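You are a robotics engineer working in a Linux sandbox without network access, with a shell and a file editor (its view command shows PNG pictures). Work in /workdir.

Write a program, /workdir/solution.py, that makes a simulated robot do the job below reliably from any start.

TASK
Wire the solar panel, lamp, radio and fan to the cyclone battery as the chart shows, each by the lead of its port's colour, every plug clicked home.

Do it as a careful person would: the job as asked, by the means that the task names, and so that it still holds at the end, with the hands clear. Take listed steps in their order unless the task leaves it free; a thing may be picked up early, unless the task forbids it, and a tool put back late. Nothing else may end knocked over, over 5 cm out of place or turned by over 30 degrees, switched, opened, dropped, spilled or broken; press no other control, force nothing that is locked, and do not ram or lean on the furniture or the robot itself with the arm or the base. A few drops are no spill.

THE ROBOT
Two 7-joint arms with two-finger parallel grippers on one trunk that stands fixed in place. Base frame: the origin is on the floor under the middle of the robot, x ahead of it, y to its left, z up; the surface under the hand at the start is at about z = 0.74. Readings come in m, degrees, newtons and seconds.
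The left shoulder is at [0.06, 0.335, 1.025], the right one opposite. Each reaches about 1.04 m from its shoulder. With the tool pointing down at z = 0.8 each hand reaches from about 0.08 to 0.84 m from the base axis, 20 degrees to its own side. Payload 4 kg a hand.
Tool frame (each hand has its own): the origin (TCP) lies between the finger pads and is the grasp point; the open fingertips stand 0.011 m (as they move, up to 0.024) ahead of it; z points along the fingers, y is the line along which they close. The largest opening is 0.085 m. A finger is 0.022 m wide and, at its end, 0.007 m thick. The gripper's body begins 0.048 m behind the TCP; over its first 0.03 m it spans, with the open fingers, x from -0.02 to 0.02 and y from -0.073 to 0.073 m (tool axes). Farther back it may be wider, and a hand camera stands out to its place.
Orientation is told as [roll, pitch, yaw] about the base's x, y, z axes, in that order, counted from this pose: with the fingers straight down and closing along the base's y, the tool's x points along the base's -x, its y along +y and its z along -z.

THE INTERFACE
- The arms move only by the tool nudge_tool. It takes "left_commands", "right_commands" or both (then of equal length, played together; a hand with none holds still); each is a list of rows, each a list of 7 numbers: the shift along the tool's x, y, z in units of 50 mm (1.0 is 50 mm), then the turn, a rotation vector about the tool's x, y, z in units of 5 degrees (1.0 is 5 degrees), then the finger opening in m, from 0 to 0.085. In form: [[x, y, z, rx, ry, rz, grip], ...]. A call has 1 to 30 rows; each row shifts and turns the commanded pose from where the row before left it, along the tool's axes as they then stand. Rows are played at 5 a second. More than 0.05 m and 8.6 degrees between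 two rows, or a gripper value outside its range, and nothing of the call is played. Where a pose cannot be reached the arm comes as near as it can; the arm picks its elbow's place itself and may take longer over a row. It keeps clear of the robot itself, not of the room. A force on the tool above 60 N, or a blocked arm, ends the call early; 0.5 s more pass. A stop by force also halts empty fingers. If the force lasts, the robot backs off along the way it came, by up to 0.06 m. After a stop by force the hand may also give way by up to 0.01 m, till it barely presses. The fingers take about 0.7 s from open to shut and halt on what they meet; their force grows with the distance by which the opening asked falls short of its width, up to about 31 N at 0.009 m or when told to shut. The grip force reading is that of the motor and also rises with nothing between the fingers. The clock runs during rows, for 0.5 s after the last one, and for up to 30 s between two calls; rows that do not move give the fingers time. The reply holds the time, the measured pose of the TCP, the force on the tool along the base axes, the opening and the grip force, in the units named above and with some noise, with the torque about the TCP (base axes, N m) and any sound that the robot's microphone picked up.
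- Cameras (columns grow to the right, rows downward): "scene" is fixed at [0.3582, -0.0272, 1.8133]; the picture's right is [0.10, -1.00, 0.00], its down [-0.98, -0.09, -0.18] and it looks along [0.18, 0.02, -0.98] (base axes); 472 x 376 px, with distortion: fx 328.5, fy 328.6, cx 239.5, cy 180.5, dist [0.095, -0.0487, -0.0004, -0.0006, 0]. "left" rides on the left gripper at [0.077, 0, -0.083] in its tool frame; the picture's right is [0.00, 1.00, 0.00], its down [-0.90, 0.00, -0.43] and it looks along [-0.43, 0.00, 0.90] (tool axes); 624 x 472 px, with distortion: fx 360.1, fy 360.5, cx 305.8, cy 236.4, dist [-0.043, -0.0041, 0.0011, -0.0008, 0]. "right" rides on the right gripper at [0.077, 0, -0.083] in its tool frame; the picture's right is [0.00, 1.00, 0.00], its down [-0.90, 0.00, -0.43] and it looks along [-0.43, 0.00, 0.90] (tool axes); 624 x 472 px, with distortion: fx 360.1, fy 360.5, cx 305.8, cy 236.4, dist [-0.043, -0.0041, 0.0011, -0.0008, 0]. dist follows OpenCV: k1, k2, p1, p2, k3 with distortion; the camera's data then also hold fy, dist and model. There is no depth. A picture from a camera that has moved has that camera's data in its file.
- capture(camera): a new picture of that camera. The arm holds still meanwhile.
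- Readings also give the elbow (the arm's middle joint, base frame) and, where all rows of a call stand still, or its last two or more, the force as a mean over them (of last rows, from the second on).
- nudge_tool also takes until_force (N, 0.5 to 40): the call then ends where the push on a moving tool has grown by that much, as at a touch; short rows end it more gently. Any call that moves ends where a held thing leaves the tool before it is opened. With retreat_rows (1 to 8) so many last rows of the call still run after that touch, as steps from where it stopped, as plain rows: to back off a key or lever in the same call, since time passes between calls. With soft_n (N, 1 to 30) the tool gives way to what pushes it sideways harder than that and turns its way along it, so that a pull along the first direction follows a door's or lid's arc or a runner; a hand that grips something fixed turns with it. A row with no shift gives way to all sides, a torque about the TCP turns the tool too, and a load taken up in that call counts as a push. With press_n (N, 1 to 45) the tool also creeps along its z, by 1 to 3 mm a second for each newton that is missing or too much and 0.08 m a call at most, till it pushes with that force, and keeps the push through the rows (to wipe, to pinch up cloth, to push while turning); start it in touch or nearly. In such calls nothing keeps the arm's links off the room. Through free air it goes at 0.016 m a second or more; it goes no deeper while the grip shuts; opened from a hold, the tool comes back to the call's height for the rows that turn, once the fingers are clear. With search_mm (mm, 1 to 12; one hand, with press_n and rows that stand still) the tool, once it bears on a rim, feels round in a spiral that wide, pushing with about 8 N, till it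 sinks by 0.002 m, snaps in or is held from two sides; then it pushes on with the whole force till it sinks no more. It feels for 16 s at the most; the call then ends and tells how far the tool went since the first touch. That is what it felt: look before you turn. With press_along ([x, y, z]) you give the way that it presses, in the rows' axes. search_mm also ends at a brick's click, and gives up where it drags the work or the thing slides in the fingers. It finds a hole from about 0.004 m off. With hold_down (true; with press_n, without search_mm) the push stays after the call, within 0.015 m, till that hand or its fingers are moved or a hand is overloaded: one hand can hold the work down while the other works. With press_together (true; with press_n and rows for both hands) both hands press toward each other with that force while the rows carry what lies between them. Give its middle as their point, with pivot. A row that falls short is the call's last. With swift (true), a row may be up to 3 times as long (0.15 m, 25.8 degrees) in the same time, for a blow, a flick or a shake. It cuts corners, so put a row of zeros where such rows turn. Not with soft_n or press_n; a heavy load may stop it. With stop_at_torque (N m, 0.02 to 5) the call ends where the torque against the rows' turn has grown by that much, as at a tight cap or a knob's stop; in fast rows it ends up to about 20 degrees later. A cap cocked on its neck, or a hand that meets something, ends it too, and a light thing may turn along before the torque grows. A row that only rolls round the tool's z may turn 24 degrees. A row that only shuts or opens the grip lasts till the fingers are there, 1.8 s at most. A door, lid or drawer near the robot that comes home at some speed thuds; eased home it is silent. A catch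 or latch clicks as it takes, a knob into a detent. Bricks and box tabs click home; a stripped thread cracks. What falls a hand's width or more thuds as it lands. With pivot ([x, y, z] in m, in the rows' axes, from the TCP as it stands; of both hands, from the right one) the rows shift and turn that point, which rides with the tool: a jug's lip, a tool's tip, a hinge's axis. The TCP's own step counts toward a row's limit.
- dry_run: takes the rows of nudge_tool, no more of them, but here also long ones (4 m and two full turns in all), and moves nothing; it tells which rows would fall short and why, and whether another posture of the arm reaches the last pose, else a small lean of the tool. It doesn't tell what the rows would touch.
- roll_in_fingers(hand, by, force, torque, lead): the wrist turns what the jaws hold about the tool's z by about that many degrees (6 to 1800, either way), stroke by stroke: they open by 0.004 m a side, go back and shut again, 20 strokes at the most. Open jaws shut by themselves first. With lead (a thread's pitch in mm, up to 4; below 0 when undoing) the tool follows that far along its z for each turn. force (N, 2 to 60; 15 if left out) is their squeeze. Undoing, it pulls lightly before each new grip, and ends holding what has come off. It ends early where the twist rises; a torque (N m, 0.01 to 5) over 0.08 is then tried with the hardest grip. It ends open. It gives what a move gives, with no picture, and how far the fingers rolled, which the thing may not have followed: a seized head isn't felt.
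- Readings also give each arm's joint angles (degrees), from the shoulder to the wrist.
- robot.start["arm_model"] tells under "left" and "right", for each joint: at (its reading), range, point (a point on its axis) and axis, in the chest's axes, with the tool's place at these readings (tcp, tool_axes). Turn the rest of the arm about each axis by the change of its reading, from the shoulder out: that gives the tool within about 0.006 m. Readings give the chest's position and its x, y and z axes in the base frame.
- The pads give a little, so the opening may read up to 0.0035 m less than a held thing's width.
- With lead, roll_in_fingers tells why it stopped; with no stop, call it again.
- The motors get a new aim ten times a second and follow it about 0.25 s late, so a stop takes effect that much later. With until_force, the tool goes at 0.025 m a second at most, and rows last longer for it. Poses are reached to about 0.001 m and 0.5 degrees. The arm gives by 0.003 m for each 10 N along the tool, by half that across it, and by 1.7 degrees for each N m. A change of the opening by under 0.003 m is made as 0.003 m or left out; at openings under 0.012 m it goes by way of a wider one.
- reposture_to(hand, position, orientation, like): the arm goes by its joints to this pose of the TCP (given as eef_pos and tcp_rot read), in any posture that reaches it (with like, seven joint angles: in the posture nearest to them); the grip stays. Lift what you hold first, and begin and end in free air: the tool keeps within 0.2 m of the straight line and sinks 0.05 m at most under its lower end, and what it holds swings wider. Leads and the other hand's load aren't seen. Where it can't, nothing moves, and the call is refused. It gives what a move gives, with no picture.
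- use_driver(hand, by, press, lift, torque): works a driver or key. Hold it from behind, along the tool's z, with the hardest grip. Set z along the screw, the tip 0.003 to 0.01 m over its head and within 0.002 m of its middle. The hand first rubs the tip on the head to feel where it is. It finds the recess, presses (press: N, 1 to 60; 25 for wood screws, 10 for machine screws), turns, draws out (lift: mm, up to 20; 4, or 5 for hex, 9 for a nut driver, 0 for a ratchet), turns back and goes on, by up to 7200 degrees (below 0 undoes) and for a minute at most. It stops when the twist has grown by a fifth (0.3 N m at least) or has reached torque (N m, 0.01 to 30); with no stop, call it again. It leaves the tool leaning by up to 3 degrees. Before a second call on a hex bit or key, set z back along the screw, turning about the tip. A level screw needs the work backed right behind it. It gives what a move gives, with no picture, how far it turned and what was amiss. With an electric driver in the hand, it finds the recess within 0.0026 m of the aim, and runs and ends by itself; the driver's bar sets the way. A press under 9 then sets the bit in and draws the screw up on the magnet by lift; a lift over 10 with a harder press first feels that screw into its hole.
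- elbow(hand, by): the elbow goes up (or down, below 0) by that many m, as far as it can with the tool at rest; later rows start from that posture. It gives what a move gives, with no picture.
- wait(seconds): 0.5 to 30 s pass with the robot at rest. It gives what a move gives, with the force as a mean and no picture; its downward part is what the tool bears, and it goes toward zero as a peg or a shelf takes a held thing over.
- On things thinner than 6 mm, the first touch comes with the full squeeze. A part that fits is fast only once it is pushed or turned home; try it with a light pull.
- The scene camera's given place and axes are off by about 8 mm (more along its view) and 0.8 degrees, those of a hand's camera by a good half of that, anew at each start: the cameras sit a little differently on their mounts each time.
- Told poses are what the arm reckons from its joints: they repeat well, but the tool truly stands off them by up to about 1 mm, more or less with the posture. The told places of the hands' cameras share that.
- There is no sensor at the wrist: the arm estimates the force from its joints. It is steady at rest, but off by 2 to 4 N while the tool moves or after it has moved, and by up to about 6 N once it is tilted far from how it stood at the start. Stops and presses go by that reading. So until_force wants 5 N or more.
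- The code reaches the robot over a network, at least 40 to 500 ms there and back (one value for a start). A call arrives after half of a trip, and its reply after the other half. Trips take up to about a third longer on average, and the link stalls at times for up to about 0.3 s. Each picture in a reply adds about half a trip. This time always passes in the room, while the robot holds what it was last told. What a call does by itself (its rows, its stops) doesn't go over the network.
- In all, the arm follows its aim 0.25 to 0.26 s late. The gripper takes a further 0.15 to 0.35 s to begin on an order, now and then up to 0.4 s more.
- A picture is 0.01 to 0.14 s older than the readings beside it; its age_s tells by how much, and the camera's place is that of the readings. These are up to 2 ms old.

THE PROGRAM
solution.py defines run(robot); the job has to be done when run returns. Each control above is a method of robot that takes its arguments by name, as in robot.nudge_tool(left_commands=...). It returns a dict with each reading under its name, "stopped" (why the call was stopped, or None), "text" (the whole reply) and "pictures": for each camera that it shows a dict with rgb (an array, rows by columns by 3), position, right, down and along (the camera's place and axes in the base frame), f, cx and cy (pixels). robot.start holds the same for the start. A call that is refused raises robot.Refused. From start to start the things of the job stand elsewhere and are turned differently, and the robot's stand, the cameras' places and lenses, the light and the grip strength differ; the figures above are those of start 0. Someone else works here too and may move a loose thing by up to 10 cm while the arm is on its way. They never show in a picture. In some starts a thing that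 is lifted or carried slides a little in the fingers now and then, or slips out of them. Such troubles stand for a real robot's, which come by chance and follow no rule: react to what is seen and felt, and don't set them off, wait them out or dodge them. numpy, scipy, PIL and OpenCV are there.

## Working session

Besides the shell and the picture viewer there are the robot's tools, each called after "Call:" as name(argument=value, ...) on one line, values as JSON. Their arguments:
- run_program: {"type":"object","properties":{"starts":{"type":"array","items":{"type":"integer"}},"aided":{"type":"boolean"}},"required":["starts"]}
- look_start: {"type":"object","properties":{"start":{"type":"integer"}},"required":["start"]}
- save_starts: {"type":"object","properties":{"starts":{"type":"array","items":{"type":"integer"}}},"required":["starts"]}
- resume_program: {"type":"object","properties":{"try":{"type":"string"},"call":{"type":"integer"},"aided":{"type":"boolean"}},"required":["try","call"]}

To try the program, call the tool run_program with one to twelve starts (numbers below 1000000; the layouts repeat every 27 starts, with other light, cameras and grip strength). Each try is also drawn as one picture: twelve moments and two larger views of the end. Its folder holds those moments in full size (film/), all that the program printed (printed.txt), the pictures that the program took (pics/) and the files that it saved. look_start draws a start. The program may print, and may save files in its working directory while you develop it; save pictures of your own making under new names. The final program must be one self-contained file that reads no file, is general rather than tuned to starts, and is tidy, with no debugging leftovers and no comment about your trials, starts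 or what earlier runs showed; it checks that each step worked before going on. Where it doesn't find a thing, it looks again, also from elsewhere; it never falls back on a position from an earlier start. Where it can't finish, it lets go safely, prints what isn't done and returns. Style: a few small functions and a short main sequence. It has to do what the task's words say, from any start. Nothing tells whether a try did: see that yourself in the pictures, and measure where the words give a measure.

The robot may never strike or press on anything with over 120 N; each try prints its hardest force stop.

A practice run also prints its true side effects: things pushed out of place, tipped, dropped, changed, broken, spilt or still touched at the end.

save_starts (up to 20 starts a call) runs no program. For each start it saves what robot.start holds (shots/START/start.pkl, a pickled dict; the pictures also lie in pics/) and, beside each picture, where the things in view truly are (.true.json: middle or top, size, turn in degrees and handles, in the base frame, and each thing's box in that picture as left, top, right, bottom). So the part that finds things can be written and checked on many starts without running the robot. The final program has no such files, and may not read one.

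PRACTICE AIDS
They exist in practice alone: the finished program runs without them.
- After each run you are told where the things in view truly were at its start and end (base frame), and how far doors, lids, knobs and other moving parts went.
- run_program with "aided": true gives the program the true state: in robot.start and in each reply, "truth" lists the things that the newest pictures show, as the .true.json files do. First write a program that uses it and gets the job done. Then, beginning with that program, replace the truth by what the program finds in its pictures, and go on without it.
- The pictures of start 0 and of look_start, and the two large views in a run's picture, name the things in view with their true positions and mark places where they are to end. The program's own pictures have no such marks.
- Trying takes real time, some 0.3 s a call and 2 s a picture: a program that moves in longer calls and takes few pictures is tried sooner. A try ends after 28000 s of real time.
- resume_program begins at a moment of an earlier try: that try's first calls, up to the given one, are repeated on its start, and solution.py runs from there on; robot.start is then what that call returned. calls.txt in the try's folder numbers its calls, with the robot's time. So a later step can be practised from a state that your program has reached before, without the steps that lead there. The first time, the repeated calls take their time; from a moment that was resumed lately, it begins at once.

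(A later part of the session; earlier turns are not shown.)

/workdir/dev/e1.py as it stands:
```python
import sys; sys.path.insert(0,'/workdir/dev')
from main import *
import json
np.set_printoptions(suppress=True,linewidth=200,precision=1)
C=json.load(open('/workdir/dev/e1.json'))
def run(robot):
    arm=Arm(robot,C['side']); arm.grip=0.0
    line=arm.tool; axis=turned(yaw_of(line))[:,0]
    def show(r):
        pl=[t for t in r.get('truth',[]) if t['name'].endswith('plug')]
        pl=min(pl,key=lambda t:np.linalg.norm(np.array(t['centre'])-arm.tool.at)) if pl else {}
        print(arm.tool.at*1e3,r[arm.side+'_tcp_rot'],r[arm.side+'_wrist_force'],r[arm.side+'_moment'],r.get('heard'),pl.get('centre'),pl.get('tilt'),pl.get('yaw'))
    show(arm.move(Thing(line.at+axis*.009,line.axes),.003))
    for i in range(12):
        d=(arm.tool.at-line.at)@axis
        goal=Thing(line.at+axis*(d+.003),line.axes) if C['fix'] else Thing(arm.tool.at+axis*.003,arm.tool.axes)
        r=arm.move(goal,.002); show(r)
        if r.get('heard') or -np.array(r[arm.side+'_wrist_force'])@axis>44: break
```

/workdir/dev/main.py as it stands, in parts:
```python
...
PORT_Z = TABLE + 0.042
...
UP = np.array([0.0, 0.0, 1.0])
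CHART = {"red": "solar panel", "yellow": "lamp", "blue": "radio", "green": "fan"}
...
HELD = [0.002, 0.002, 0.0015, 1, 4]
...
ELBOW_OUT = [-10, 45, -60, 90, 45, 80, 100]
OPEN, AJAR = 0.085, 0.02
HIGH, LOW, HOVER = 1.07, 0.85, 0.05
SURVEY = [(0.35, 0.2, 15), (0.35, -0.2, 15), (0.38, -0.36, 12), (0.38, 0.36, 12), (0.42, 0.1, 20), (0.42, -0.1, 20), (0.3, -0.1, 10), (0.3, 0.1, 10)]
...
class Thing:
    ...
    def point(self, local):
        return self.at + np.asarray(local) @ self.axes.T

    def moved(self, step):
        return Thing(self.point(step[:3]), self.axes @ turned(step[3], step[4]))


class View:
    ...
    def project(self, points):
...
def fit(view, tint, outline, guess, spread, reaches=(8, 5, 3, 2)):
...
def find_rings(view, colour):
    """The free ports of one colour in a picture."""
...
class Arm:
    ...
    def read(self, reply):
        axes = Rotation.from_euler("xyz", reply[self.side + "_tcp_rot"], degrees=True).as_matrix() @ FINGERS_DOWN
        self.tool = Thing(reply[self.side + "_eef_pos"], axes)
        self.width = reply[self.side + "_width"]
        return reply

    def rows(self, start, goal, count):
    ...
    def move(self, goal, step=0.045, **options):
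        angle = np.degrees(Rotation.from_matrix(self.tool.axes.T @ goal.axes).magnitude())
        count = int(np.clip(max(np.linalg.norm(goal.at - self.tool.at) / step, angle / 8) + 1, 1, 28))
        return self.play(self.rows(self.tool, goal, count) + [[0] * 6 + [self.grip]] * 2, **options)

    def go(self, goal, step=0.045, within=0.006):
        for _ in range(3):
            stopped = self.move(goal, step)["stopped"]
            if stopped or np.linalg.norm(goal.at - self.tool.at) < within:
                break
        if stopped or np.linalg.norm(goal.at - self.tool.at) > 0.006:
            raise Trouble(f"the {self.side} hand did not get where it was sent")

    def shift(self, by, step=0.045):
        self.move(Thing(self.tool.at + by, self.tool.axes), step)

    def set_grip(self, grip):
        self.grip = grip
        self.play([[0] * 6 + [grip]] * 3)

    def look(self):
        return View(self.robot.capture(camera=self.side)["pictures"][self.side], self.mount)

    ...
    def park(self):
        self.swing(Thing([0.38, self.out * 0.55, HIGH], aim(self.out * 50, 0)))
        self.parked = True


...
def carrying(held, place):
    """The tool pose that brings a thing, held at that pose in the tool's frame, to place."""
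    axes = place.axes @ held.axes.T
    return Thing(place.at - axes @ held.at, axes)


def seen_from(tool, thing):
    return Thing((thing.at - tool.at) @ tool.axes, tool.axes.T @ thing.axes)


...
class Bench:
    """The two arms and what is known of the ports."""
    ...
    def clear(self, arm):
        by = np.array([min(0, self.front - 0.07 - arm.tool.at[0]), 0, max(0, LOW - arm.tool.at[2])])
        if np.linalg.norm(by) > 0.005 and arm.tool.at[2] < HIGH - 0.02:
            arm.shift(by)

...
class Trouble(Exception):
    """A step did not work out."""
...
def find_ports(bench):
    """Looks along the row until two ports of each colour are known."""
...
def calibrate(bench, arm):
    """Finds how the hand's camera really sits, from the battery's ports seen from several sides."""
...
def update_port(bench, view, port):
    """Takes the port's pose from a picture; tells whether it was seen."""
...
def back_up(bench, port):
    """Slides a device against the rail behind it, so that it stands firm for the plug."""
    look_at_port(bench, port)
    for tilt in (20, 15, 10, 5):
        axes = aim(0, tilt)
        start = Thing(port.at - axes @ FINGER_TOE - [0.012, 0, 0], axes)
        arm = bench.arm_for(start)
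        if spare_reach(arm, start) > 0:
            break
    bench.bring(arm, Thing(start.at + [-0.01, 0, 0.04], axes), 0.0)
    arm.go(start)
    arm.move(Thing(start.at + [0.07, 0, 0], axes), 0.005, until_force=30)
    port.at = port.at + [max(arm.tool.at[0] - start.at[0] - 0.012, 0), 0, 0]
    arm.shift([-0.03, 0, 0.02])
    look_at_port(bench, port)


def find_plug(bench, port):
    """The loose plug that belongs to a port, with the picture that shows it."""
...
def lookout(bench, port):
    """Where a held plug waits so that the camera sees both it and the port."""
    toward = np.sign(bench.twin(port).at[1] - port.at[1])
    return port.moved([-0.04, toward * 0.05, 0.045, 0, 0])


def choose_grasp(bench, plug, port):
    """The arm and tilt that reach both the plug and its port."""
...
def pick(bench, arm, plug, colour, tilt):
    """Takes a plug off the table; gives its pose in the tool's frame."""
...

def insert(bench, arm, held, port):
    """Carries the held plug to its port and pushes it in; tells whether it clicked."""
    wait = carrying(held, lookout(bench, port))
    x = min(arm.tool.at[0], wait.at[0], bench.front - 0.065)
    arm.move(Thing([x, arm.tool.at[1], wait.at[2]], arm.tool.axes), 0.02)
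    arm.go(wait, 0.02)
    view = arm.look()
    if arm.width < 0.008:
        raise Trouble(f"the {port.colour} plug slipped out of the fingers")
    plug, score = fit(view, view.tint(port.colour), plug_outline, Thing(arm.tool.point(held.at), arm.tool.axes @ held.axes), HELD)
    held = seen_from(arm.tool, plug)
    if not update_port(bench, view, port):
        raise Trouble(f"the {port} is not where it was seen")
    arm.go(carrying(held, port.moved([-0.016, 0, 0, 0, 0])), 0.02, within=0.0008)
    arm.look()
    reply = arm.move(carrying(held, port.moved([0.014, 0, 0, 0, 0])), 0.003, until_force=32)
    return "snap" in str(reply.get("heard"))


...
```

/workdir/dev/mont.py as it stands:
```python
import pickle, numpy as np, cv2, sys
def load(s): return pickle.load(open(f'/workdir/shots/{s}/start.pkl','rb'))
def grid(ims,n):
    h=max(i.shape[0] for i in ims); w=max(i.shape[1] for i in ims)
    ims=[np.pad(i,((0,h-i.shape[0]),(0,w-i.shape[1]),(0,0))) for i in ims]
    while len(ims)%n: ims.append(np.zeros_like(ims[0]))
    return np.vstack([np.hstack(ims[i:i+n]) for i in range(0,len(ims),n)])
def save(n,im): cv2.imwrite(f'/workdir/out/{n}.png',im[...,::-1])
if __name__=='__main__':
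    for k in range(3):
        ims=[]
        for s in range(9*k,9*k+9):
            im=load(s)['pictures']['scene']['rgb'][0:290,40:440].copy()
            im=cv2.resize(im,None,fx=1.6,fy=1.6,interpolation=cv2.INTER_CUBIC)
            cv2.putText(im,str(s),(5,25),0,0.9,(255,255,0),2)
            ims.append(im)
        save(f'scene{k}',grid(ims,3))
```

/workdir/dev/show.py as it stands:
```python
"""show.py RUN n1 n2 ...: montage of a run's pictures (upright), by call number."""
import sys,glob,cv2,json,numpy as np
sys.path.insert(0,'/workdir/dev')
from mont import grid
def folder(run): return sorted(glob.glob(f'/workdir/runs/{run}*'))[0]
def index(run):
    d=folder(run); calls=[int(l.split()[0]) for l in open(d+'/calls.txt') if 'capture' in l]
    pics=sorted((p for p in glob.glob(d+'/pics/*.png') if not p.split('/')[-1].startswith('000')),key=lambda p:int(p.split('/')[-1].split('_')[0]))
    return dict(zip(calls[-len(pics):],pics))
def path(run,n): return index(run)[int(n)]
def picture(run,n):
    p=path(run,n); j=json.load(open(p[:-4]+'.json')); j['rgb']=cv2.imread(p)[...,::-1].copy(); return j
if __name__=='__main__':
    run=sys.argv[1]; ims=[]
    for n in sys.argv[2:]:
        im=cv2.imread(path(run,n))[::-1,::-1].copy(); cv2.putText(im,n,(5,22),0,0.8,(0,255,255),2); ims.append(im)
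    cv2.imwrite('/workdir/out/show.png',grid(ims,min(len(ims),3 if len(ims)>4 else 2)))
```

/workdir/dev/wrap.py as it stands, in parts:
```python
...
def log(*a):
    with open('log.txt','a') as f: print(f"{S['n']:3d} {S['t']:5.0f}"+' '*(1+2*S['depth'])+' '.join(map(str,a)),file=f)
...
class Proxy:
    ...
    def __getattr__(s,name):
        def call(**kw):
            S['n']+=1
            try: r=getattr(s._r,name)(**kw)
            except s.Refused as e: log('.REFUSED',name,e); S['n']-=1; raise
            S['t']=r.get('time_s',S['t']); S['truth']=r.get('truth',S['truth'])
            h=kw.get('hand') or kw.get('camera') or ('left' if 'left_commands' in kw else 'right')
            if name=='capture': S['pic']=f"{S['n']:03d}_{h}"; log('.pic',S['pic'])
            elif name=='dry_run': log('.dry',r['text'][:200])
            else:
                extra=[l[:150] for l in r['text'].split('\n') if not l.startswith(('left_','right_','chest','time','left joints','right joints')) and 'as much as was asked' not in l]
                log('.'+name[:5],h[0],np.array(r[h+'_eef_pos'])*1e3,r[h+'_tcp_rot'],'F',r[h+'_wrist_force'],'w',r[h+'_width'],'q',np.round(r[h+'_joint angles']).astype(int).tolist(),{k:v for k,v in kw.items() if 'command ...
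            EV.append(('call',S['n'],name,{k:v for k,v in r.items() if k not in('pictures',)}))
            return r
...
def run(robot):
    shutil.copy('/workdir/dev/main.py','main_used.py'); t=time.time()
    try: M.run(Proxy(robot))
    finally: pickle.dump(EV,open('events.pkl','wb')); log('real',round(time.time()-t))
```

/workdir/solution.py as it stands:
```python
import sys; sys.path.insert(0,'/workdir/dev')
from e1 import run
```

```bash
cd /workdir; grep -n "pic\|TROUBLE" runs/012_start4/log.txt | tail -22 | sed 's/  */ /g' | tr '\n' ';'; python dev/show.py 012_start4 $(grep -B3 "update_port False" runs/012_start4/log.txt | grep "\.pic" | awk '{print $1}' | tail -6)
```

```text
449:244 448 .pic 244_right;454:246 450 .pic 246_right;462:250 458 .pic 250_right;471:254 464 .pic 254_right;478:254 464 >pick right <[357.3 -90.6 746.5] 4.7> green 20;480:256 467 .pic 256_right;485:259 472 <pick <[-13.2 0. 28.3] 180.0>;489:262 476 .pic 262_right;493:262 476 <insert TROUBLE the green port of the battery is not where it was seen;498:264 480 <plug_in TROUBLE the green port of the battery is not where it was seen;503:267 484 .pic 267_right;507:269 486 .pic 269_right;513:273 492 .pic 273_right;516:273 492 <look_at_port TROUBLE the green port of the fan was not found;517:273 492 <back_up TROUBLE the green port of the fan was not found;523:277 497 .pic 277_right;530:277 497 >pick right <[388. -74.3 746.5] 7.3> green 20;532:279 500 .pic 279_right;537:282 505 <pick <[-13.9 0. 27.3] 180.0>;541:285 508 .pic 285_right;545:285 508 <insert TROUBLE the green port of the battery is not where it was seen;550:287 512 <plug_in TROUBLE the green port of the battery is not where it was seen;
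```

View /workdir/out/show.png

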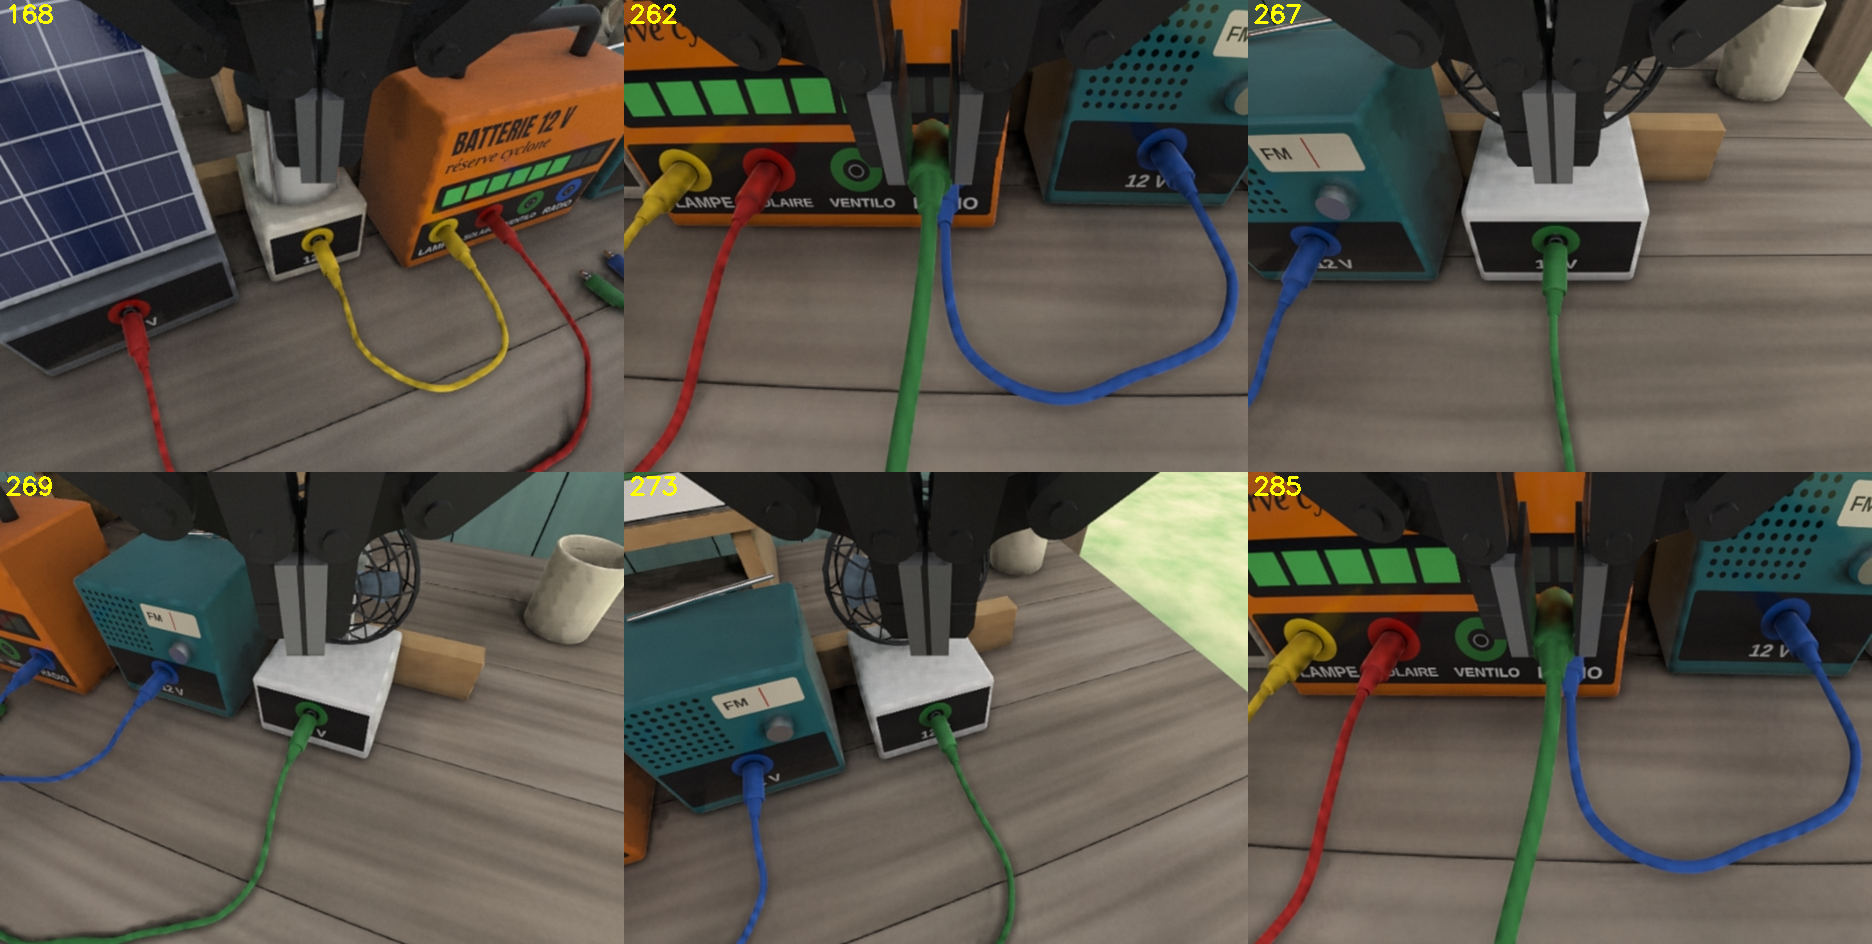

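```bash
cd /workdir; cat > dev/ed.py <<'E'
class Ed:
    def __init__(s,p='/workdir/dev/main.py'): s.p=p; s.s=open(p).read()
    def rep(s,a,b):
        assert s.s.count(a)==1,(s.s.count(a),a); s.s=s.s.replace(a,b)
    def between(s,a,b,new):
        i=s.s.index(a); j=s.s.index(b,i) if b else len(s.s); s.s=s.s[:i]+new+s.s[j:]
    def save(s): open(s.p,'w').write(s.s); compile(s.s,s.p,'exec')
E
python - <<'E'
import sys; sys.path.insert(0,'dev')
from ed import Ed
e=Ed()
e.rep("""        self.width = reply[self.side + "_width"]
""","""        self.width = reply[self.side + "_width"]
        self.force = np.array(reply[self.side + "_wrist_force"])
""")
e.rep("port.moved([-0.04, toward * 0.05, 0.045, 0, 0])","port.moved([-0.04, toward * 0.05, 0.065, 0, 0])")
e.rep("0.005, until_force=30)","0.005, until_force=38)")
e.rep("Thing(start.at + [0.07, 0, 0], axes)","Thing(start.at + [0.08, 0, 0], axes)")
e.between("def insert(",None,'''def line_up(bench, arm, held, port):
    """Carries the held plug to just in front of its port, measuring both on the way."""
    wait = carrying(held, lookout(bench, port))
    x = min(arm.tool.at[0], wait.at[0], bench.front - 0.065)
    arm.move(Thing([x, arm.tool.at[1], wait.at[2]], arm.tool.axes), 0.02)
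    arm.go(wait, 0.02)
    view = arm.look()
    if arm.width < 0.008:
        raise Trouble(f"the {port.colour} plug slipped out of the fingers")
    plug, score = fit(view, view.tint(port.colour), plug_outline, Thing(arm.tool.point(held.at), arm.tool.axes @ held.axes), HELD)
    held = seen_from(arm.tool, plug)
    if not update_port(bench, view, port):
        raise Trouble(f"the {port} is not where it was seen")
    arm.move(carrying(held, port.moved([-0.03, 0, 0.03, 0, 0])), 0.02)
    arm.go(carrying(held, port.moved([-0.016, 0, 0, 0, 0])), 0.02, within=0.0008)
    arm.look()


def push(arm, port):
    """Pushes the held plug in, step by step, undoing the arm's sag so that it stays straight; tells whether it clicked."""
    start, bias, way = arm.tool, arm.force, port.axes[:, 0]
    for step in [0.01] + [0.004] * 16:
        load = arm.force - bias
        aside = (load - way * (load @ way)) / SIDE_STIFFNESS
        reply = arm.move(Thing(start.at + way * ((arm.tool.at - start.at) @ way + step) + aside, start.axes), 0.003)
        if "snap" in str(reply.get("heard")):
            return True
        if reply["stopped"] or (bias - arm.force) @ way > PUSH or arm.width < 0.008:
            break
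    return False


def let_go(arm):
    arm.set_grip(AJAR + 0.005)
    arm.move(arm.tool.moved([0, 0, -HOVER, 0, 0]), 0.02)


def lay_down(bench, arm, place):
    """Brings whatever the hand holds back to the table."""
    if arm.width > 0.003:
        arm.shift([min(-0.02, bench.front - 0.065 - arm.tool.at[0]), 0, 0], 0.01)
        arm.shift(max(0, LOW - arm.tool.at[2]) * UP, 0.02)
        arm.move(Thing(place.at + 0.03 * UP, place.axes), 0.02)
        arm.move(Thing(place.at + 0.001 * UP, place.axes), 0.005, until_force=6)
    let_go(arm)


def gap(view, port):
    """How far the plug in a port stands out from home."""
    tint = view.tint(port.colour)
    ring, _ = fit(view, tint, ring_outline, port, [0.01, 0.01, 0.0003, 3, 0.1])
    plug, score = fit(view, tint, plug_outline, ring, [0.005, 0.0005, 0.0003, 3, 3])
    if score > 0.4:
        port.at = ring.at
    return -seen_from(ring, plug).at[0] if score > 0.4 else np.inf


def plug_in(bench, port):
    plug, view = find_plug(bench, port)
    arm, tilt = choose_grasp(bench, plug, port)
    try:
        held = pick(bench, arm, plug, port.colour, tilt)
    except Trouble:
        let_go(arm)
        raise
    place = arm.tool
    try:
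        line_up(bench, arm, held, port)
        if not push(arm, port):
            raise Trouble(f"the plug did not click into the {port}")
    except Trouble:
        lay_down(bench, arm, place)
        raise
    let_go(arm)
    port.filled = True
    gap(arm.look(), port)


def run(robot):
    bench = Bench(robot)
    for arm in bench.arms:
        arm.park()
    bench.ports = find_ports(bench)
    for arm in bench.arms[::-1]:
        calibrate(bench, arm)
    for colour in CHART:
        ports = sorted((p for p in bench.ports if p.colour == colour), key=lambda p: p.on_battery)
        for port in ports * 3:
            if not port.filled:
                try:
                    if not port.on_battery:
                        back_up(bench, port)
                    plug_in(bench, port)
                except Trouble as trouble:
                    print(trouble)
    for arm in bench.arms:
        bench.clear(arm)
        arm.park()
    print("not done:", [str(p) for p in bench.ports if not p.filled])
''')
e.rep("OPEN, AJAR = 0.085, 0.02","OPEN, AJAR = 0.085, 0.02\nPUSH, SIDE_STIFFNESS = 40, 4000")
e.save()
E
echo "import sys; sys.path.insert(0,'/workdir/dev')
from wrap import run" > solution.py
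cat > dev/summ.py <<'E'
"""summ.py RUN...: one line per step of interest."""
import sys,glob,re
for run in sys.argv[1:]:
  for d in sorted(glob.glob(f'/workdir/runs/{run}*')):
    print('==',d.split('/')[-1]); cur=''; F=[]; inp=False; ctx=''
    for l in open(d+'/log.txt'):
        n=l.split()[0]; b=l[9:].strip()
        if b.startswith('>'): ctx=b.split()[0][1:]
        if b.startswith('>plug_in'): cur=f"{n} {b.split('<')[1].split()[0]}"
        elif b.startswith('<choose_grasp') and '(' in b: cur+=' '+b.split('(')[1].split(')')[0].replace('left ','L').replace('right ','R')
        elif b.startswith('>push'): F=[]; inp=True
        elif b.startswith('<push'): inp=False; cur+=f" {'click' if 'True' in b else 'NOCLICK@'+n} n{len(F)} F{max(F[:-1]+[0]):.0f}/{F[-1]:.0f}"
        elif inp and b.startswith('.nudge'): F.append(-float(re.search(r'F \[([-\d.]+)',b)[1]))
        elif b.startswith('~fit') and ctx=='line_up': cur+=' held'+re.sub(r' +',' ',re.search(r'moved (\[.*?\])',b)[1])+re.search(r'pitch (\S+)',b)[1]+(' err'+re.sub(r' +',' ',b.split('err ')[1]).replace(' yaw',' y').replace(' tilt ',' t') if 'err' in b else '')
        elif b.startswith('<gap') and cur: cur+=' gap '+b.split()[1]
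        elif b.startswith('<plug_in'): print('  ',cur,b[17:] if 'TROUBLE' in b else ''); cur=''
        elif b.startswith('<calibrate') and ('TROUBLE' in b or float(b.split('p90')[1])>1.5): print('  ',n,b[1:])
        elif 'TROUBLE' in b and b.startswith(('<back_up','<find_ports')): print('  ',n,b)
        elif 'REFUSED' in b: print('  ',n,b[:200])
        elif '!!' in b and 'snap' not in b: print('     !',n,b.split('!!')[1][:130])
E
```

```text
(no output)
```

Call:
run_program(starts=[2,10,13,14], aided=true)

```text
start 2: the program crashed; ended at 62 s after 30 calls; force stops 0; side effects: none; picture: runs/014_start2/film.png
truly, at the start (base frame, m): red lead middle [0.245, 0.114, 0.729]; red plug middle [0.353, -0.043, 0.746], turned -94.0 degrees; red plug middle [0.355, 0.266, 0.746], turned -92.0 degrees; yellow lead middle [0.348, 0.003, 0.743]; yellow plug middle [0.442, -0.028, 0.746], turned -70.0 degrees; yellow plug middle [0.393, 0.071, 0.746], turned -70.0 degrees; blue lead middle [0.362, -0.178, 0.743]; blue plug middle [0.454, -0.143, 0.746], turned -106.0 degrees; blue plug middle [0.408, -0.259, 0.746], turned -106.0 degrees; green lead middle [0.296, -0.256, 0.743]; green plug middle [0.397, -0.088, 0.746], turned -84.0 degrees; green plug middle [0.417, -0.409, 0.746], turned -84.0 degrees; storm lamp middle [0.539, 0.113, 0.827], turned -85.0 degrees; cyclone battery middle [0.555, -0.05, 0.835], turned -90.0 degrees; storm radio middle [0.547, -0.238, 0.808], turned -81.0 degrees; battery fan middle [0.544, -0.395, 0.838], turned -89.0 degrees
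truly, at the end (base frame, m): red lead middle [0.245, 0.114, 0.729]; red plug middle [0.353, -0.043, 0.746], turned -94.0 degrees; red plug middle [0.355, 0.266, 0.746], turned -92.0 degrees; yellow lead middle [0.348, 0.003, 0.743]; yellow plug middle [0.442, -0.028, 0.746], turned -70.0 degrees; yellow plug middle [0.393, 0.071, 0.746], turned -70.0 degrees; blue lead middle [0.362, -0.178, 0.743]; blue plug middle [0.454, -0.143, 0.746], turned -106.0 degrees; blue plug middle [0.408, -0.259, 0.746], turned -106.0 degrees; green lead middle [0.296, -0.256, 0.743]; green plug middle [0.397, -0.088, 0.746], turned -84.0 degrees; green plug middle [0.417, -0.409, 0.746], turned -84.0 degrees; battery fan middle [0.544, -0.395, 0.838], turned -89.0 degrees; storm lamp middle [0.539, 0.113, 0.827], turned -85.0 degrees; cyclone battery middle [0.555, -0.05, 0.835], turned -90.0 degrees; solar panel middle [0.544, 0.276, 0.862], turned -87.0 degrees
Traceback (most recent call last):
  File "/workdir/dev/wrap.py", line 66, in run
    try: M.run(Proxy(robot))
         ~~~~~^^^^^^^^^^^^^^
  File "/workdir/dev/main.py", line 601, in run
    bench.ports = find_ports(bench)
                  ~~~~~~~~~~^^^^^^^
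  File "/workdir/dev/wrap.py", line 56, in g
    try: r=f(*a,**k)
           ~^^^^^^^^
  File "/workdir/dev/main.py", line 386, in find_ports
    raise Trouble("not all eight ports were found")
main.Trouble: not all eight ports were found

start 10: the program ran to its end; ended at 415 s after 282 calls; force stops 0; side effects: none; picture: runs/014_start10/film.png
truly, at the start (base frame, m): red lead middle [0.279, 0.279, 0.742]; red plug middle [0.355, 0.103, 0.746], turned -104.0 degrees; red plug middle [0.42, 0.408, 0.746], turned -104.0 degrees; yellow lead middle [0.352, 0.169, 0.743]; yellow plug middle [0.437, 0.129, 0.746], turned -81.0 degrees; yellow plug middle [0.409, 0.236, 0.746], turned -81.0 degrees; blue lead middle [0.318, -0.024, 0.743]; blue plug middle [0.416, -0.017, 0.746], turned -123.0 degrees; blue plug middle [0.338, -0.115, 0.746], turned -123.0 degrees; green lead middle [0.252, -0.151, 0.738]; green plug middle [0.325, 0.03, 0.746], turned -76.0 degrees; green plug middle [0.396, -0.283, 0.746], turned -75.0 degrees; storm radio middle [0.531, -0.153, 0.808], turned -96.0 degrees; cyclone battery middle [0.539, 0.059, 0.835], turned -87.0 degrees; storm lamp middle [0.533, 0.226, 0.827], turned -82.0 degrees; battery fan middle [0.555, -0.295, 0.838], turned -90.0 degrees
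truly, at the end (base frame, m): red lead middle [0.371, 0.228, 0.755]; red plug middle [0.473, 0.079, 0.782], turned -87.0 degrees; red plug middle [0.489, 0.383, 0.781], turned -90.0 degrees; yellow lead middle [0.406, 0.173, 0.775]; yellow plug middle [0.471, 0.126, 0.782], turned -87.0 degrees; yellow plug middle [0.487, 0.223, 0.782], turned -84.0 degrees; blue lead middle [0.413, -0.088, 0.774]; blue plug middle [0.478, -0.015, 0.782], turned -87.0 degrees; blue plug middle [0.491, -0.155, 0.781], turned -91.0 degrees; green lead middle [0.373, -0.133, 0.755]; green plug middle [0.475, 0.032, 0.781], turned -87.0 degrees; green plug middle [0.491, -0.295, 0.782], turned -90.0 degrees; solar panel middle [0.556, 0.383, 0.862], turned -90.0 degrees; battery fan middle [0.556, -0.295, 0.838], turned -90.0 degrees
not done: []

start 13: the program ran to its end; ended at 412 s after 278 calls; force stops 0; side effects: none; picture: runs/014_start13/film.png
truly, at the start (base frame, m): red lead middle [0.475, 0.269, 0.744]; red plug middle [0.605, 0.133, 0.746], turned -82.0 degrees; red plug middle [0.559, 0.441, 0.746], turned -81.0 degrees; yellow lead middle [0.49, 0.224, 0.745]; yellow plug middle [0.566, 0.176, 0.746], turned -89.0 degrees; yellow plug middle [0.56, 0.269, 0.747], turned -96.0 degrees; blue lead middle [0.496, -0.057, 0.743]; blue plug middle [0.583, -0.008, 0.746], turned -98.0 degrees; blue plug middle [0.554, -0.13, 0.746], turned -98.0 degrees; green lead middle [0.437, -0.112, 0.743]; green plug middle [0.539, 0.055, 0.746], turned -85.0 degrees; green plug middle [0.558, -0.266, 0.746], turned -85.0 degrees
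truly, at the end (base frame, m): red lead middle [0.548, 0.282, 0.759]; red plug middle [0.639, 0.124, 0.782], turned -89.0 degrees; red plug middle [0.64, 0.456, 0.781], turned -90.0 degrees; yellow lead middle [0.569, 0.226, 0.767]; yellow plug middle [0.64, 0.171, 0.781], turned -90.0 degrees; yellow plug middle [0.639, 0.277, 0.781], turned -91.0 degrees; blue lead middle [0.56, -0.021, 0.772]; blue plug middle [0.638, 0.03, 0.781], turned -90.0 degrees; blue plug middle [0.63, -0.087, 0.781], turned -103.0 degrees; green lead middle [0.53, -0.087, 0.754]; green plug middle [0.639, 0.077, 0.782], turned -89.0 degrees; green plug middle [0.64, -0.253, 0.781], turned -90.0 degrees; solar panel middle [0.706, 0.456, 0.862], turned -90.0 degrees
not done: []

start 14: the program crashed; ended at 63 s after 30 calls; force stops 0; side effects: none; picture: runs/014_start14/film.png
truly, at the start (base frame, m): red lead middle [0.23, 0.239, 0.743]; red plug middle [0.333, 0.077, 0.747], turned -95.0 degrees; red plug middle [0.349, 0.388, 0.746], turned -95.0 degrees; yellow lead middle [0.323, 0.112, 0.743]; yellow plug middle [0.404, 0.066, 0.746], turned -86.0 degrees; yellow plug middle [0.384, 0.174, 0.746], turned -86.0 degrees; blue lead middle [0.276, -0.05, 0.743]; blue plug middle [0.373, -0.031, 0.746], turned -116.0 degrees; blue plug middle [0.309, -0.138, 0.746], turned -115.0 degrees; green lead middle [0.261, -0.137, 0.743]; green plug middle [0.391, 0.01, 0.746], turned -95.0 degrees; green plug middle [0.354, -0.309, 0.746], turned -95.0 degrees; storm lamp middle [0.481, 0.229, 0.827], turned -95.0 degrees; storm radio middle [0.477, -0.137, 0.808], turned -82.0 degrees; cyclone battery middle [0.496, 0.057, 0.835], turned -90.0 degrees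; solar panel middle [0.496, 0.367, 0.862], turned -91.0 degrees
truly, at the end (base frame, m): red lead middle [0.23, 0.239, 0.743]; red plug middle [0.333, 0.077, 0.747], turned -95.0 degrees; red plug middle [0.349, 0.388, 0.746], turned -95.0 degrees; yellow lead middle [0.323, 0.112, 0.743]; yellow plug middle [0.404, 0.066, 0.746], turned -86.0 degrees; yellow plug middle [0.384, 0.174, 0.746], turned -86.0 degrees; blue lead middle [0.276, -0.05, 0.743]; blue plug middle [0.373, -0.031, 0.746], turned -116.0 degrees; blue plug middle [0.309, -0.138, 0.746], turned -115.0 degrees; green lead middle [0.261, -0.137, 0.743]; green plug middle [0.391, 0.01, 0.746], turned -95.0 degrees; green plug middle [0.354, -0.309, 0.746], turned -95.0 degrees; cyclone battery middle [0.496, 0.057, 0.835], turned -90.0 degrees; storm lamp middle [0.481, 0.229, 0.827], turned -95.0 degrees; battery fan middle [0.478, -0.287, 0.838], turned -101.0 degrees; storm radio middle [0.477, -0.137, 0.808], turned -82.0 degrees
Traceback (most recent call last):
  File "/workdir/dev/wrap.py", line 66, in run
    try: M.run(Proxy(robot))
         ~~~~~^^^^^^^^^^^^^^
  File "/workdir/dev/main.py", line 601, in run
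    bench.ports = find_ports(bench)
                  ~~~~~~~~~~^^^^^^^
  File "/workdir/dev/wrap.py", line 56, in g
    try: r=f(*a,**k)
           ~^^^^^^^^
  File "/workdir/dev/main.py", line 386, in find_ports
    raise Trouble("not all eight ports were found")
main.Trouble: not all eight ports were found
```

```bash
cd /workdir; python dev/summ.py 014_start10 014_start13; python - <<'E'
import sys; sys.path.insert(0,'dev')
from main import *
import show
np.set_printoptions(suppress=True,precision=0)
for r in('014_start2','014_start14'):
    for n in show.index(r):
        v=View(show.picture(r,n),np.zeros(6))
        print(r,n,[(c[0],(x.at[:2]*1e3).round().tolist()) for c in CHART for x in find_rings(v,c)])
E
python dev/show.py 014_start2 5 9;cp out/show.png out/a.png; python dev/show.py 014_start14 5 9; python -c "
import cv2,numpy as np
cv2.imwrite('out/show.png',np.vstack([cv2.imread('out/a.png'),cv2.imread('out/show.png')]))"
```

```text
== 014_start10
   52 redD L20 held[-0.4 0.4 0.1]-0.1 err[-0.2 0.2 0.8] y -1 t90 click n3 F8/9 gap 0.0033 
   74 redB L20 held[-0.3 0.3 -0.2]-0.7 err[0.6 0.5 0.1] y 1 t90 click n4 F13/11 gap 0.0008 
   107 yellowD R20 held[-0.4 -1.1 0.3]0.6 err[-1. -1. 0.5] y -0 t90 click n6 F16/16 gap 0.0006 
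   135 yellowB L20 held[-1. -0.1 0.2]0.4 err[-0.3 -0.3 0.8] y -0 t90 click n4 F10/14 gap 0.0021 
   173 blueD R20 held[-0. -0.7 1. ]1.9 err[-0.2 -1. 1.2] y -0 t90 click n4 F12/11 gap 0.0015 
   196 blueB R20 held[-0.1 -1. -0.1]-0.3 err[-0.5 -1.5 -0. ] y -1 t90 click n4 F13/14 gap -0.0000 
   228 greenD R15 held[-0.1 -0.4 0.5]0.7 err[-0.9 -0.3 1.1] y 1 t90 click n5 F18/19 gap 0.0013 
   251 greenB L20 held[0.2 0.2 0.4]-1.0 err[ 0.2 -0.2 0.5] y -1 t90 click n6 F22/22 gap 0.0021 
== 014_start13
     ! 19  right hand out of reach, approached as far as the arm can: row 4 (row 4: the arm is stretched; short by 0.014 m and 6.0 degrees)
     ! 49  stops so far: 1 stopped in row 19 (left hand): the arm was blocked (hand on something outside); the commanded pose is now the mea
     ! 50  stops so far: 1
     ! 51  stops so far: 1
     ! 53  stops so far: 1
     ! 54  stops so far: 1
     ! 55  stops so far: 1
     ! 57  stops so far: 1
     ! 59  stops so far: 1
     ! 60  stops so far: 1
     ! 61  stops so far: 1
     ! 62  stops so far: 1
     ! 63  stops so far: 1
     ! 65  stops so far: 1
     ! 66  stops so far: 1
     ! 67  stops so far: 1
     ! 73  stops so far: 1
     ! 74  stops so far: 1
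   52 redD L20 held[-0.6 -0.7 -0. ]-0.1 err[ 0.4 -1.3 0.4] y -0 t90 click n4 F15/13 gap 0.0020 
     ! 76  stops so far: 1
     ! 77  stops so far: 1
     ! 78  stops so far: 1
     ! 80  stops so far: 1
     ! 81  stops so far: 1
     ! 83  stops so far: 1
     ! 84  stops so far: 1
     ! 85  stops so far: 1
     ! 86  stops so far: 1
     ! 87  stops so far: 1
     ! 89  stops so far: 1
     ! 90  stops so far: 1
     ! 95  stops so far: 1
     ! 96  stops so far: 1
   75 redB L20 held[-0.4 -0.6 -0.5]-2.1 err[ 1.1 -1.6 -0.4] y -0 t90 click n3 F10/10 gap 0.0014 
     ! 98  stops so far: 1
     ! 99  stops so far: 1
     ! 100  stops so far: 1
     ! 102  stops so far: 1
     ! 103  stops so far: 1
     ! 104  stops so far: 1
     ! 105  stops so far: 1
     ! 106  stops so far: 1
     ! 108  stops so far: 1
     ! 109  stops so far: 1
     ! 110  stops so far: 1
     ! 112  stops so far: 1
     ! 114  stops so far: 1
     ! 115  stops so far: 1
     ! 116  stops so far: 1
     ! 117  stops so far: 1
     ! 118  stops so far: 1
     ! 120  stops so far: 1
     ! 121  stops so far: 1
     ! 127  stops so far: 1
     ! 128  stops so far: 1
   107 yellowD L20 held[-0.5 -0.6 0.2]-0.2 err[ 1.4 -0.8 0.1] y 0 t89 click n4 F14/14 gap 0.0018 
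     ! 130  stops so far: 1
     ! 131  stops so far: 1
     ! 132  stops so far: 1
     ! 134  stops so far: 1
     ! 136  stops so far: 1
     ! 137  stops so far: 1
     ! 138  stops so far: 1
     ! 139  stops so far: 1
     ! 140  stops so far: 1
     ! 142  stops so far: 1
     ! 143  stops so far: 1
     ! 144  stops so far: 1
     ! 151  stops so far: 1
     ! 152  stops so far: 1
   129 yellowB L20 held[-0.2 -0.4 0.1]1.0 err[ 0.9 -0.8 -0.2] y 0 t90 click n5 F23/23 gap 0.0019 
     ! 154  stops so far: 1
     ! 155  stops so far: 1
     ! 156  stops so far: 1
     ! 157  stops so far: 1
     ! 158  stops so far: 1
     ! 160  stops so far: 1
     ! 161  stops so far: 1
     ! 162  stops so far: 1
     ! 163  stops so far: 1
     ! 164  stops so far: 1
     ! 166  stops so far: 1
     ! 167  stops so far: 1
     ! 168  stops so far: 1
     ! 170  stops so far: 1
     ! 172  stops so far: 1
     ! 173  stops so far: 1
     ! 174  stops so far: 1
     ! 175  stops so far: 1
     ! 176  stops so far: 1
     ! 178  stops so far: 1
     ! 179  stops so far: 1
     ! 180  stops so far: 1
     ! 186  stops so far: 1
     ! 187  stops so far: 1
   165 blueD R20 held[-0.3 0.4 1. ]1.0 err[-0.6 0.2 0.4] y 1 t90 click n4 F10/12 gap 0.0015 
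     ! 189  stops so far: 1
     ! 190  stops so far: 1
     ! 191  stops so far: 1
     ! 192  stops so far: 1
     ! 193  stops so far: 1
     ! 195  stops so far: 1
     ! 196  stops so far: 1
     ! 198  stops so far: 1
     ! 199  stops so far: 1
     ! 200  stops so far: 1
     ! 201  stops so far: 1
     ! 202  stops so far: 1
     ! 204  stops so far: 1
     ! 205  stops so far: 1
     ! 211  stops so far: 1
     ! 212  stops so far: 1
   188 blueB L20 held[-1. -0.9 0.3]2.2 err[-0.1 -2.3 1.7] y -0 t92 click n4 F15/16 gap 0.0027 
     ! 214  stops so far: 1
     ! 215  stops so far: 1
     ! 216  stops so far: 1
     ! 217  stops so far: 1
     ! 218  stops so far: 1
     ! 220  stops so far: 1
     ! 221  stops so far: 1
     ! 222  stops so far: 1
     ! 223  stops so far: 1
     ! 224  stops so far: 1
     ! 226  stops so far: 1
     ! 227  stops so far: 1
     ! 228  stops so far: 1
     ! 230  stops so far: 1
     ! 232  stops so far: 1
     ! 233  stops so far: 1
     ! 234  stops so far: 1
     ! 235  stops so far: 1
     ! 236  stops so far: 1
     ! 238  stops so far: 1
     ! 239  stops so far: 1
     ! 247  stops so far: 1
     ! 248  stops so far: 1
   225 greenD R20 held[-0.3 -0.2 -0.2]-0.6 err[-1.3 -0.2 -0.5] y -0 t90 click n6 F19/18 gap 0.0020 
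     ! 250  stops so far: 1
     ! 251  stops so far: 1
     ! 252  stops so far: 1
     ! 253  stops so far: 1
     ! 254  stops so far: 1
     ! 256  stops so far: 1
     ! 258  stops so far: 1
     ! 259  stops so far: 1
     ! 260  stops so far: 1
     ! 261  stops so far: 1
     ! 262  stops so far: 1
     ! 264  stops so far: 1
     ! 265  stops so far: 1
     ! 266  stops so far: 1
     ! 267  stops so far: 1
     ! 272  stops so far: 1
     ! 273  stops so far: 1
   249 greenB L20 held[-0.3 -0.7 0.4]-0.1 err[-0.1 -1.5 0.7] y 0 t90 click n3 F9/10 gap 0.0023 
     ! 275  stops so far: 1
     ! 276  stops so far: 1
     ! 277  stops so far: 1
     ! 278  stops so far: 1
014_start2 5 [('r', [507.0, -22.0]), ('r', [497.0, 277.0]), ('y', [508.0, 24.0]), ('y', [493.0, 113.0]), ('g', [506.0, -68.0])]
014_start2 9 [('r', [508.0, -29.0]), ('y', [508.0, 18.0]), ('y', [491.0, 105.0]), ('b', [511.0, -122.0]), ('g', [508.0, -76.0]), ('g', [498.0, -397.0])]
014_start2 12 [('r', [506.0, -31.0]), ('b', [508.0, -122.0]), ('g', [507.0, -76.0]), ('g', [498.0, -397.0])]
014_start2 16 [('r', [497.0, 277.0]), ('y', [507.0, 25.0]), ('y', [492.0, 113.0])]
014_start2 19 [('r', [507.0, -21.0]), ('r', [497.0, 277.0]), ('y', [509.0, 25.0]), ('y', [493.0, 113.0]), ('b', [509.0, -117.0]), ('g', [506.0, -67.0])]
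014_start2 23 [('r', [510.0, -28.0]), ('y', [509.0, 19.0]), ('y', [493.0, 106.0]), ('b', [511.0, -123.0]), ('g', [508.0, -75.0]), ('g', [497.0, -395.0])]
014_start2 26 [('r', [509.0, -28.0]), ('r', [494.0, 269.0]), ('y', [509.0, 19.0]), ('y', [492.0, 107.0]), ('b', [512.0, -122.0]), ('g', [508.0, -75.0]), ('g', [497.0, -397.0])]
014_start2 30 [('r', [508.0, -22.0]), ('r', [497.0, 278.0]), ('y', [509.0, 24.0]), ('y', [493.0, 113.0]), ('b', [509.0, -117.0]), ('g', [505.0, -68.0])]
014_start14 5 [('r', [445.0, 370.0]), ('r', [444.0, 80.0]), ('y', [444.0, 127.0]), ('y', [430.0, 234.0]), ('b', [444.0, -16.0]), ('g', [443.0, 33.0])]
014_start14 9 [('r', [447.0, 77.0]), ('b', [449.0, -16.0]), ('g', [448.0, 31.0]), ('g', [430.0, -283.0])]
014_start14 12 []
014_start14 16 [('r', [442.0, 79.0]), ('r', [444.0, 369.0]), ('y', [442.0, 125.0]), ('y', [429.0, 233.0])]
014_start14 19 [('r', [446.0, 373.0]), ('r', [443.0, 82.0]), ('y', [444.0, 129.0]), ('y', [429.0, 235.0]), ('b', [444.0, -14.0]), ('g', [444.0, 34.0])]
014_start14 23 [('b', [449.0, -17.0]), ('g', [447.0, 29.0]), ('g', [428.0, -282.0])]
014_start14 26 [('r', [449.0, 78.0]), ('y', [448.0, 125.0]), ('b', [450.0, -17.0]), ('g', [449.0, 30.0]), ('g', [430.0, -283.0])]
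014_start14 30 [('r', [447.0, 371.0]), ('r', [446.0, 80.0]), ('y', [446.0, 128.0]), ('y', [432.0, 235.0]), ('b', [446.0, -15.0]), ('g', [445.0, 33.0])]
```

View /workdir/out/show.png

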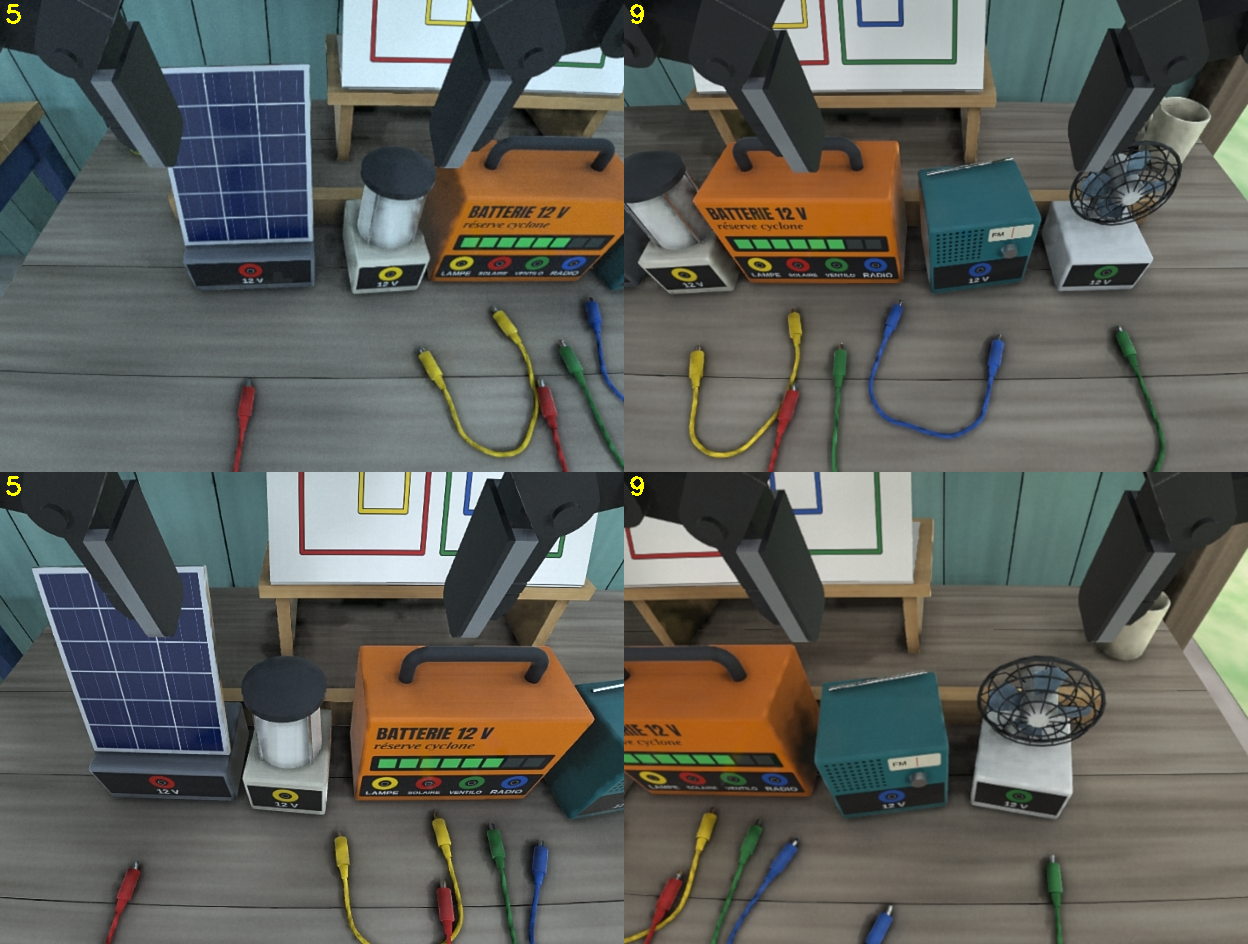

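```bash
cd /workdir; sed -i "s/and 'as much as was asked' not in l\]/and 'as much as was asked' not in l and not l.startswith('stops so far')]/" dev/wrap.py; sed -i "s/elif '!!' in b and 'snap' not in b:/elif '!!' in b and 'snap' not in b and not b.strip().endswith('so far: 1'):/" dev/summ.py; python - <<'E'
import sys; sys.path.insert(0,'dev')
from main import *
import show
from mont import *
np.set_printoptions(suppress=True,precision=2)
ims=[]
for r,n,at in(('014_start2',9,[.5,-.245,PORT_Z]),('014_start2',23,[.5,-.245,PORT_Z]),('014_start14',9,[.43,-.143,PORT_Z]),('014_start14',23,[.43,-.143,PORT_Z])):
    v=View(show.picture(r,n),np.zeros(6)); u=v.project(np.array(at)).astype(int)
    sl=np.s_[u[1]-30:u[1]+30,u[0]-45:u[0]+45]
    t=v.tint('blue')
    ims+= [cv2.resize(x[::-1,::-1],None,fx=4,fy=4,interpolation=cv2.INTER_NEAREST) for x in(v.picture['rgb'][sl],np.dstack([(t[sl]*255).astype(np.uint8)]*3))]
    h=v.hsv[sl].reshape(-1,3); h=h[h[:,1]*h[:,2]>.25]
    print(np.histogram(h[:,0],np.arange(170,250,5))[0], np.median(v.picture['rgb'][:236].reshape(-1,3),0))
save('show',grid(ims,4))
E
awk '$1>=46 && $1<=50' runs/014_start13/log.txt | grep nudge | sed 's/  */ /g' | cut -c1-200
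```

```text
[   0    0    0    9 1943   95   35    3    4   13  255    0    0    0
    0] [108. 106.  99.]
[   0    0    0    0  589 1391   54   33   36   27  268    2    0    0
    0] [85. 82. 74.]
[   4   14   41 1167  862   30   10    6   14   49  248    0    0    0
    0] [107.  97.  89.]
[   0    0    0    0    0   12 1772  389  303   65   97  350   65    1
    0] [87. 83. 65.]
 47 83 .nudge l [591.5 437. 841. ] [0.2, -20.1, -0.2] F [-0.3, 0.3, 2.0] w 0.0 q [-38, 40, -36, 105, 43, 26, 156] 
 48 84 .nudge l [600.1 435.7 800.5] [0.2, -20.1, -0.2] F [-0.5, -0.1, 2.7] w 0.0 q [-33, 44, -30, 105, 47, 21, 152] 
 49 89 .nudge l [640.4 450.5 800. ] [1.7, -13.3, 0.4] F [-4.6, 0.5, 4.5] w 0.0 q [-32, 51, -35, 89, 43, 40, 159] {'until_force': 38} STOP !! stops so far: 1 stopped in row 19 (left hand): the arm was 
 50 91 .nudge l [611. 450.4 818.3] [1.8, -13.5, 0.4] F [0.7, -0.3, 1.2] w 0.0 q [-35, 46, -36, 95, 42, 38, 158] !! stops so far: 1
```

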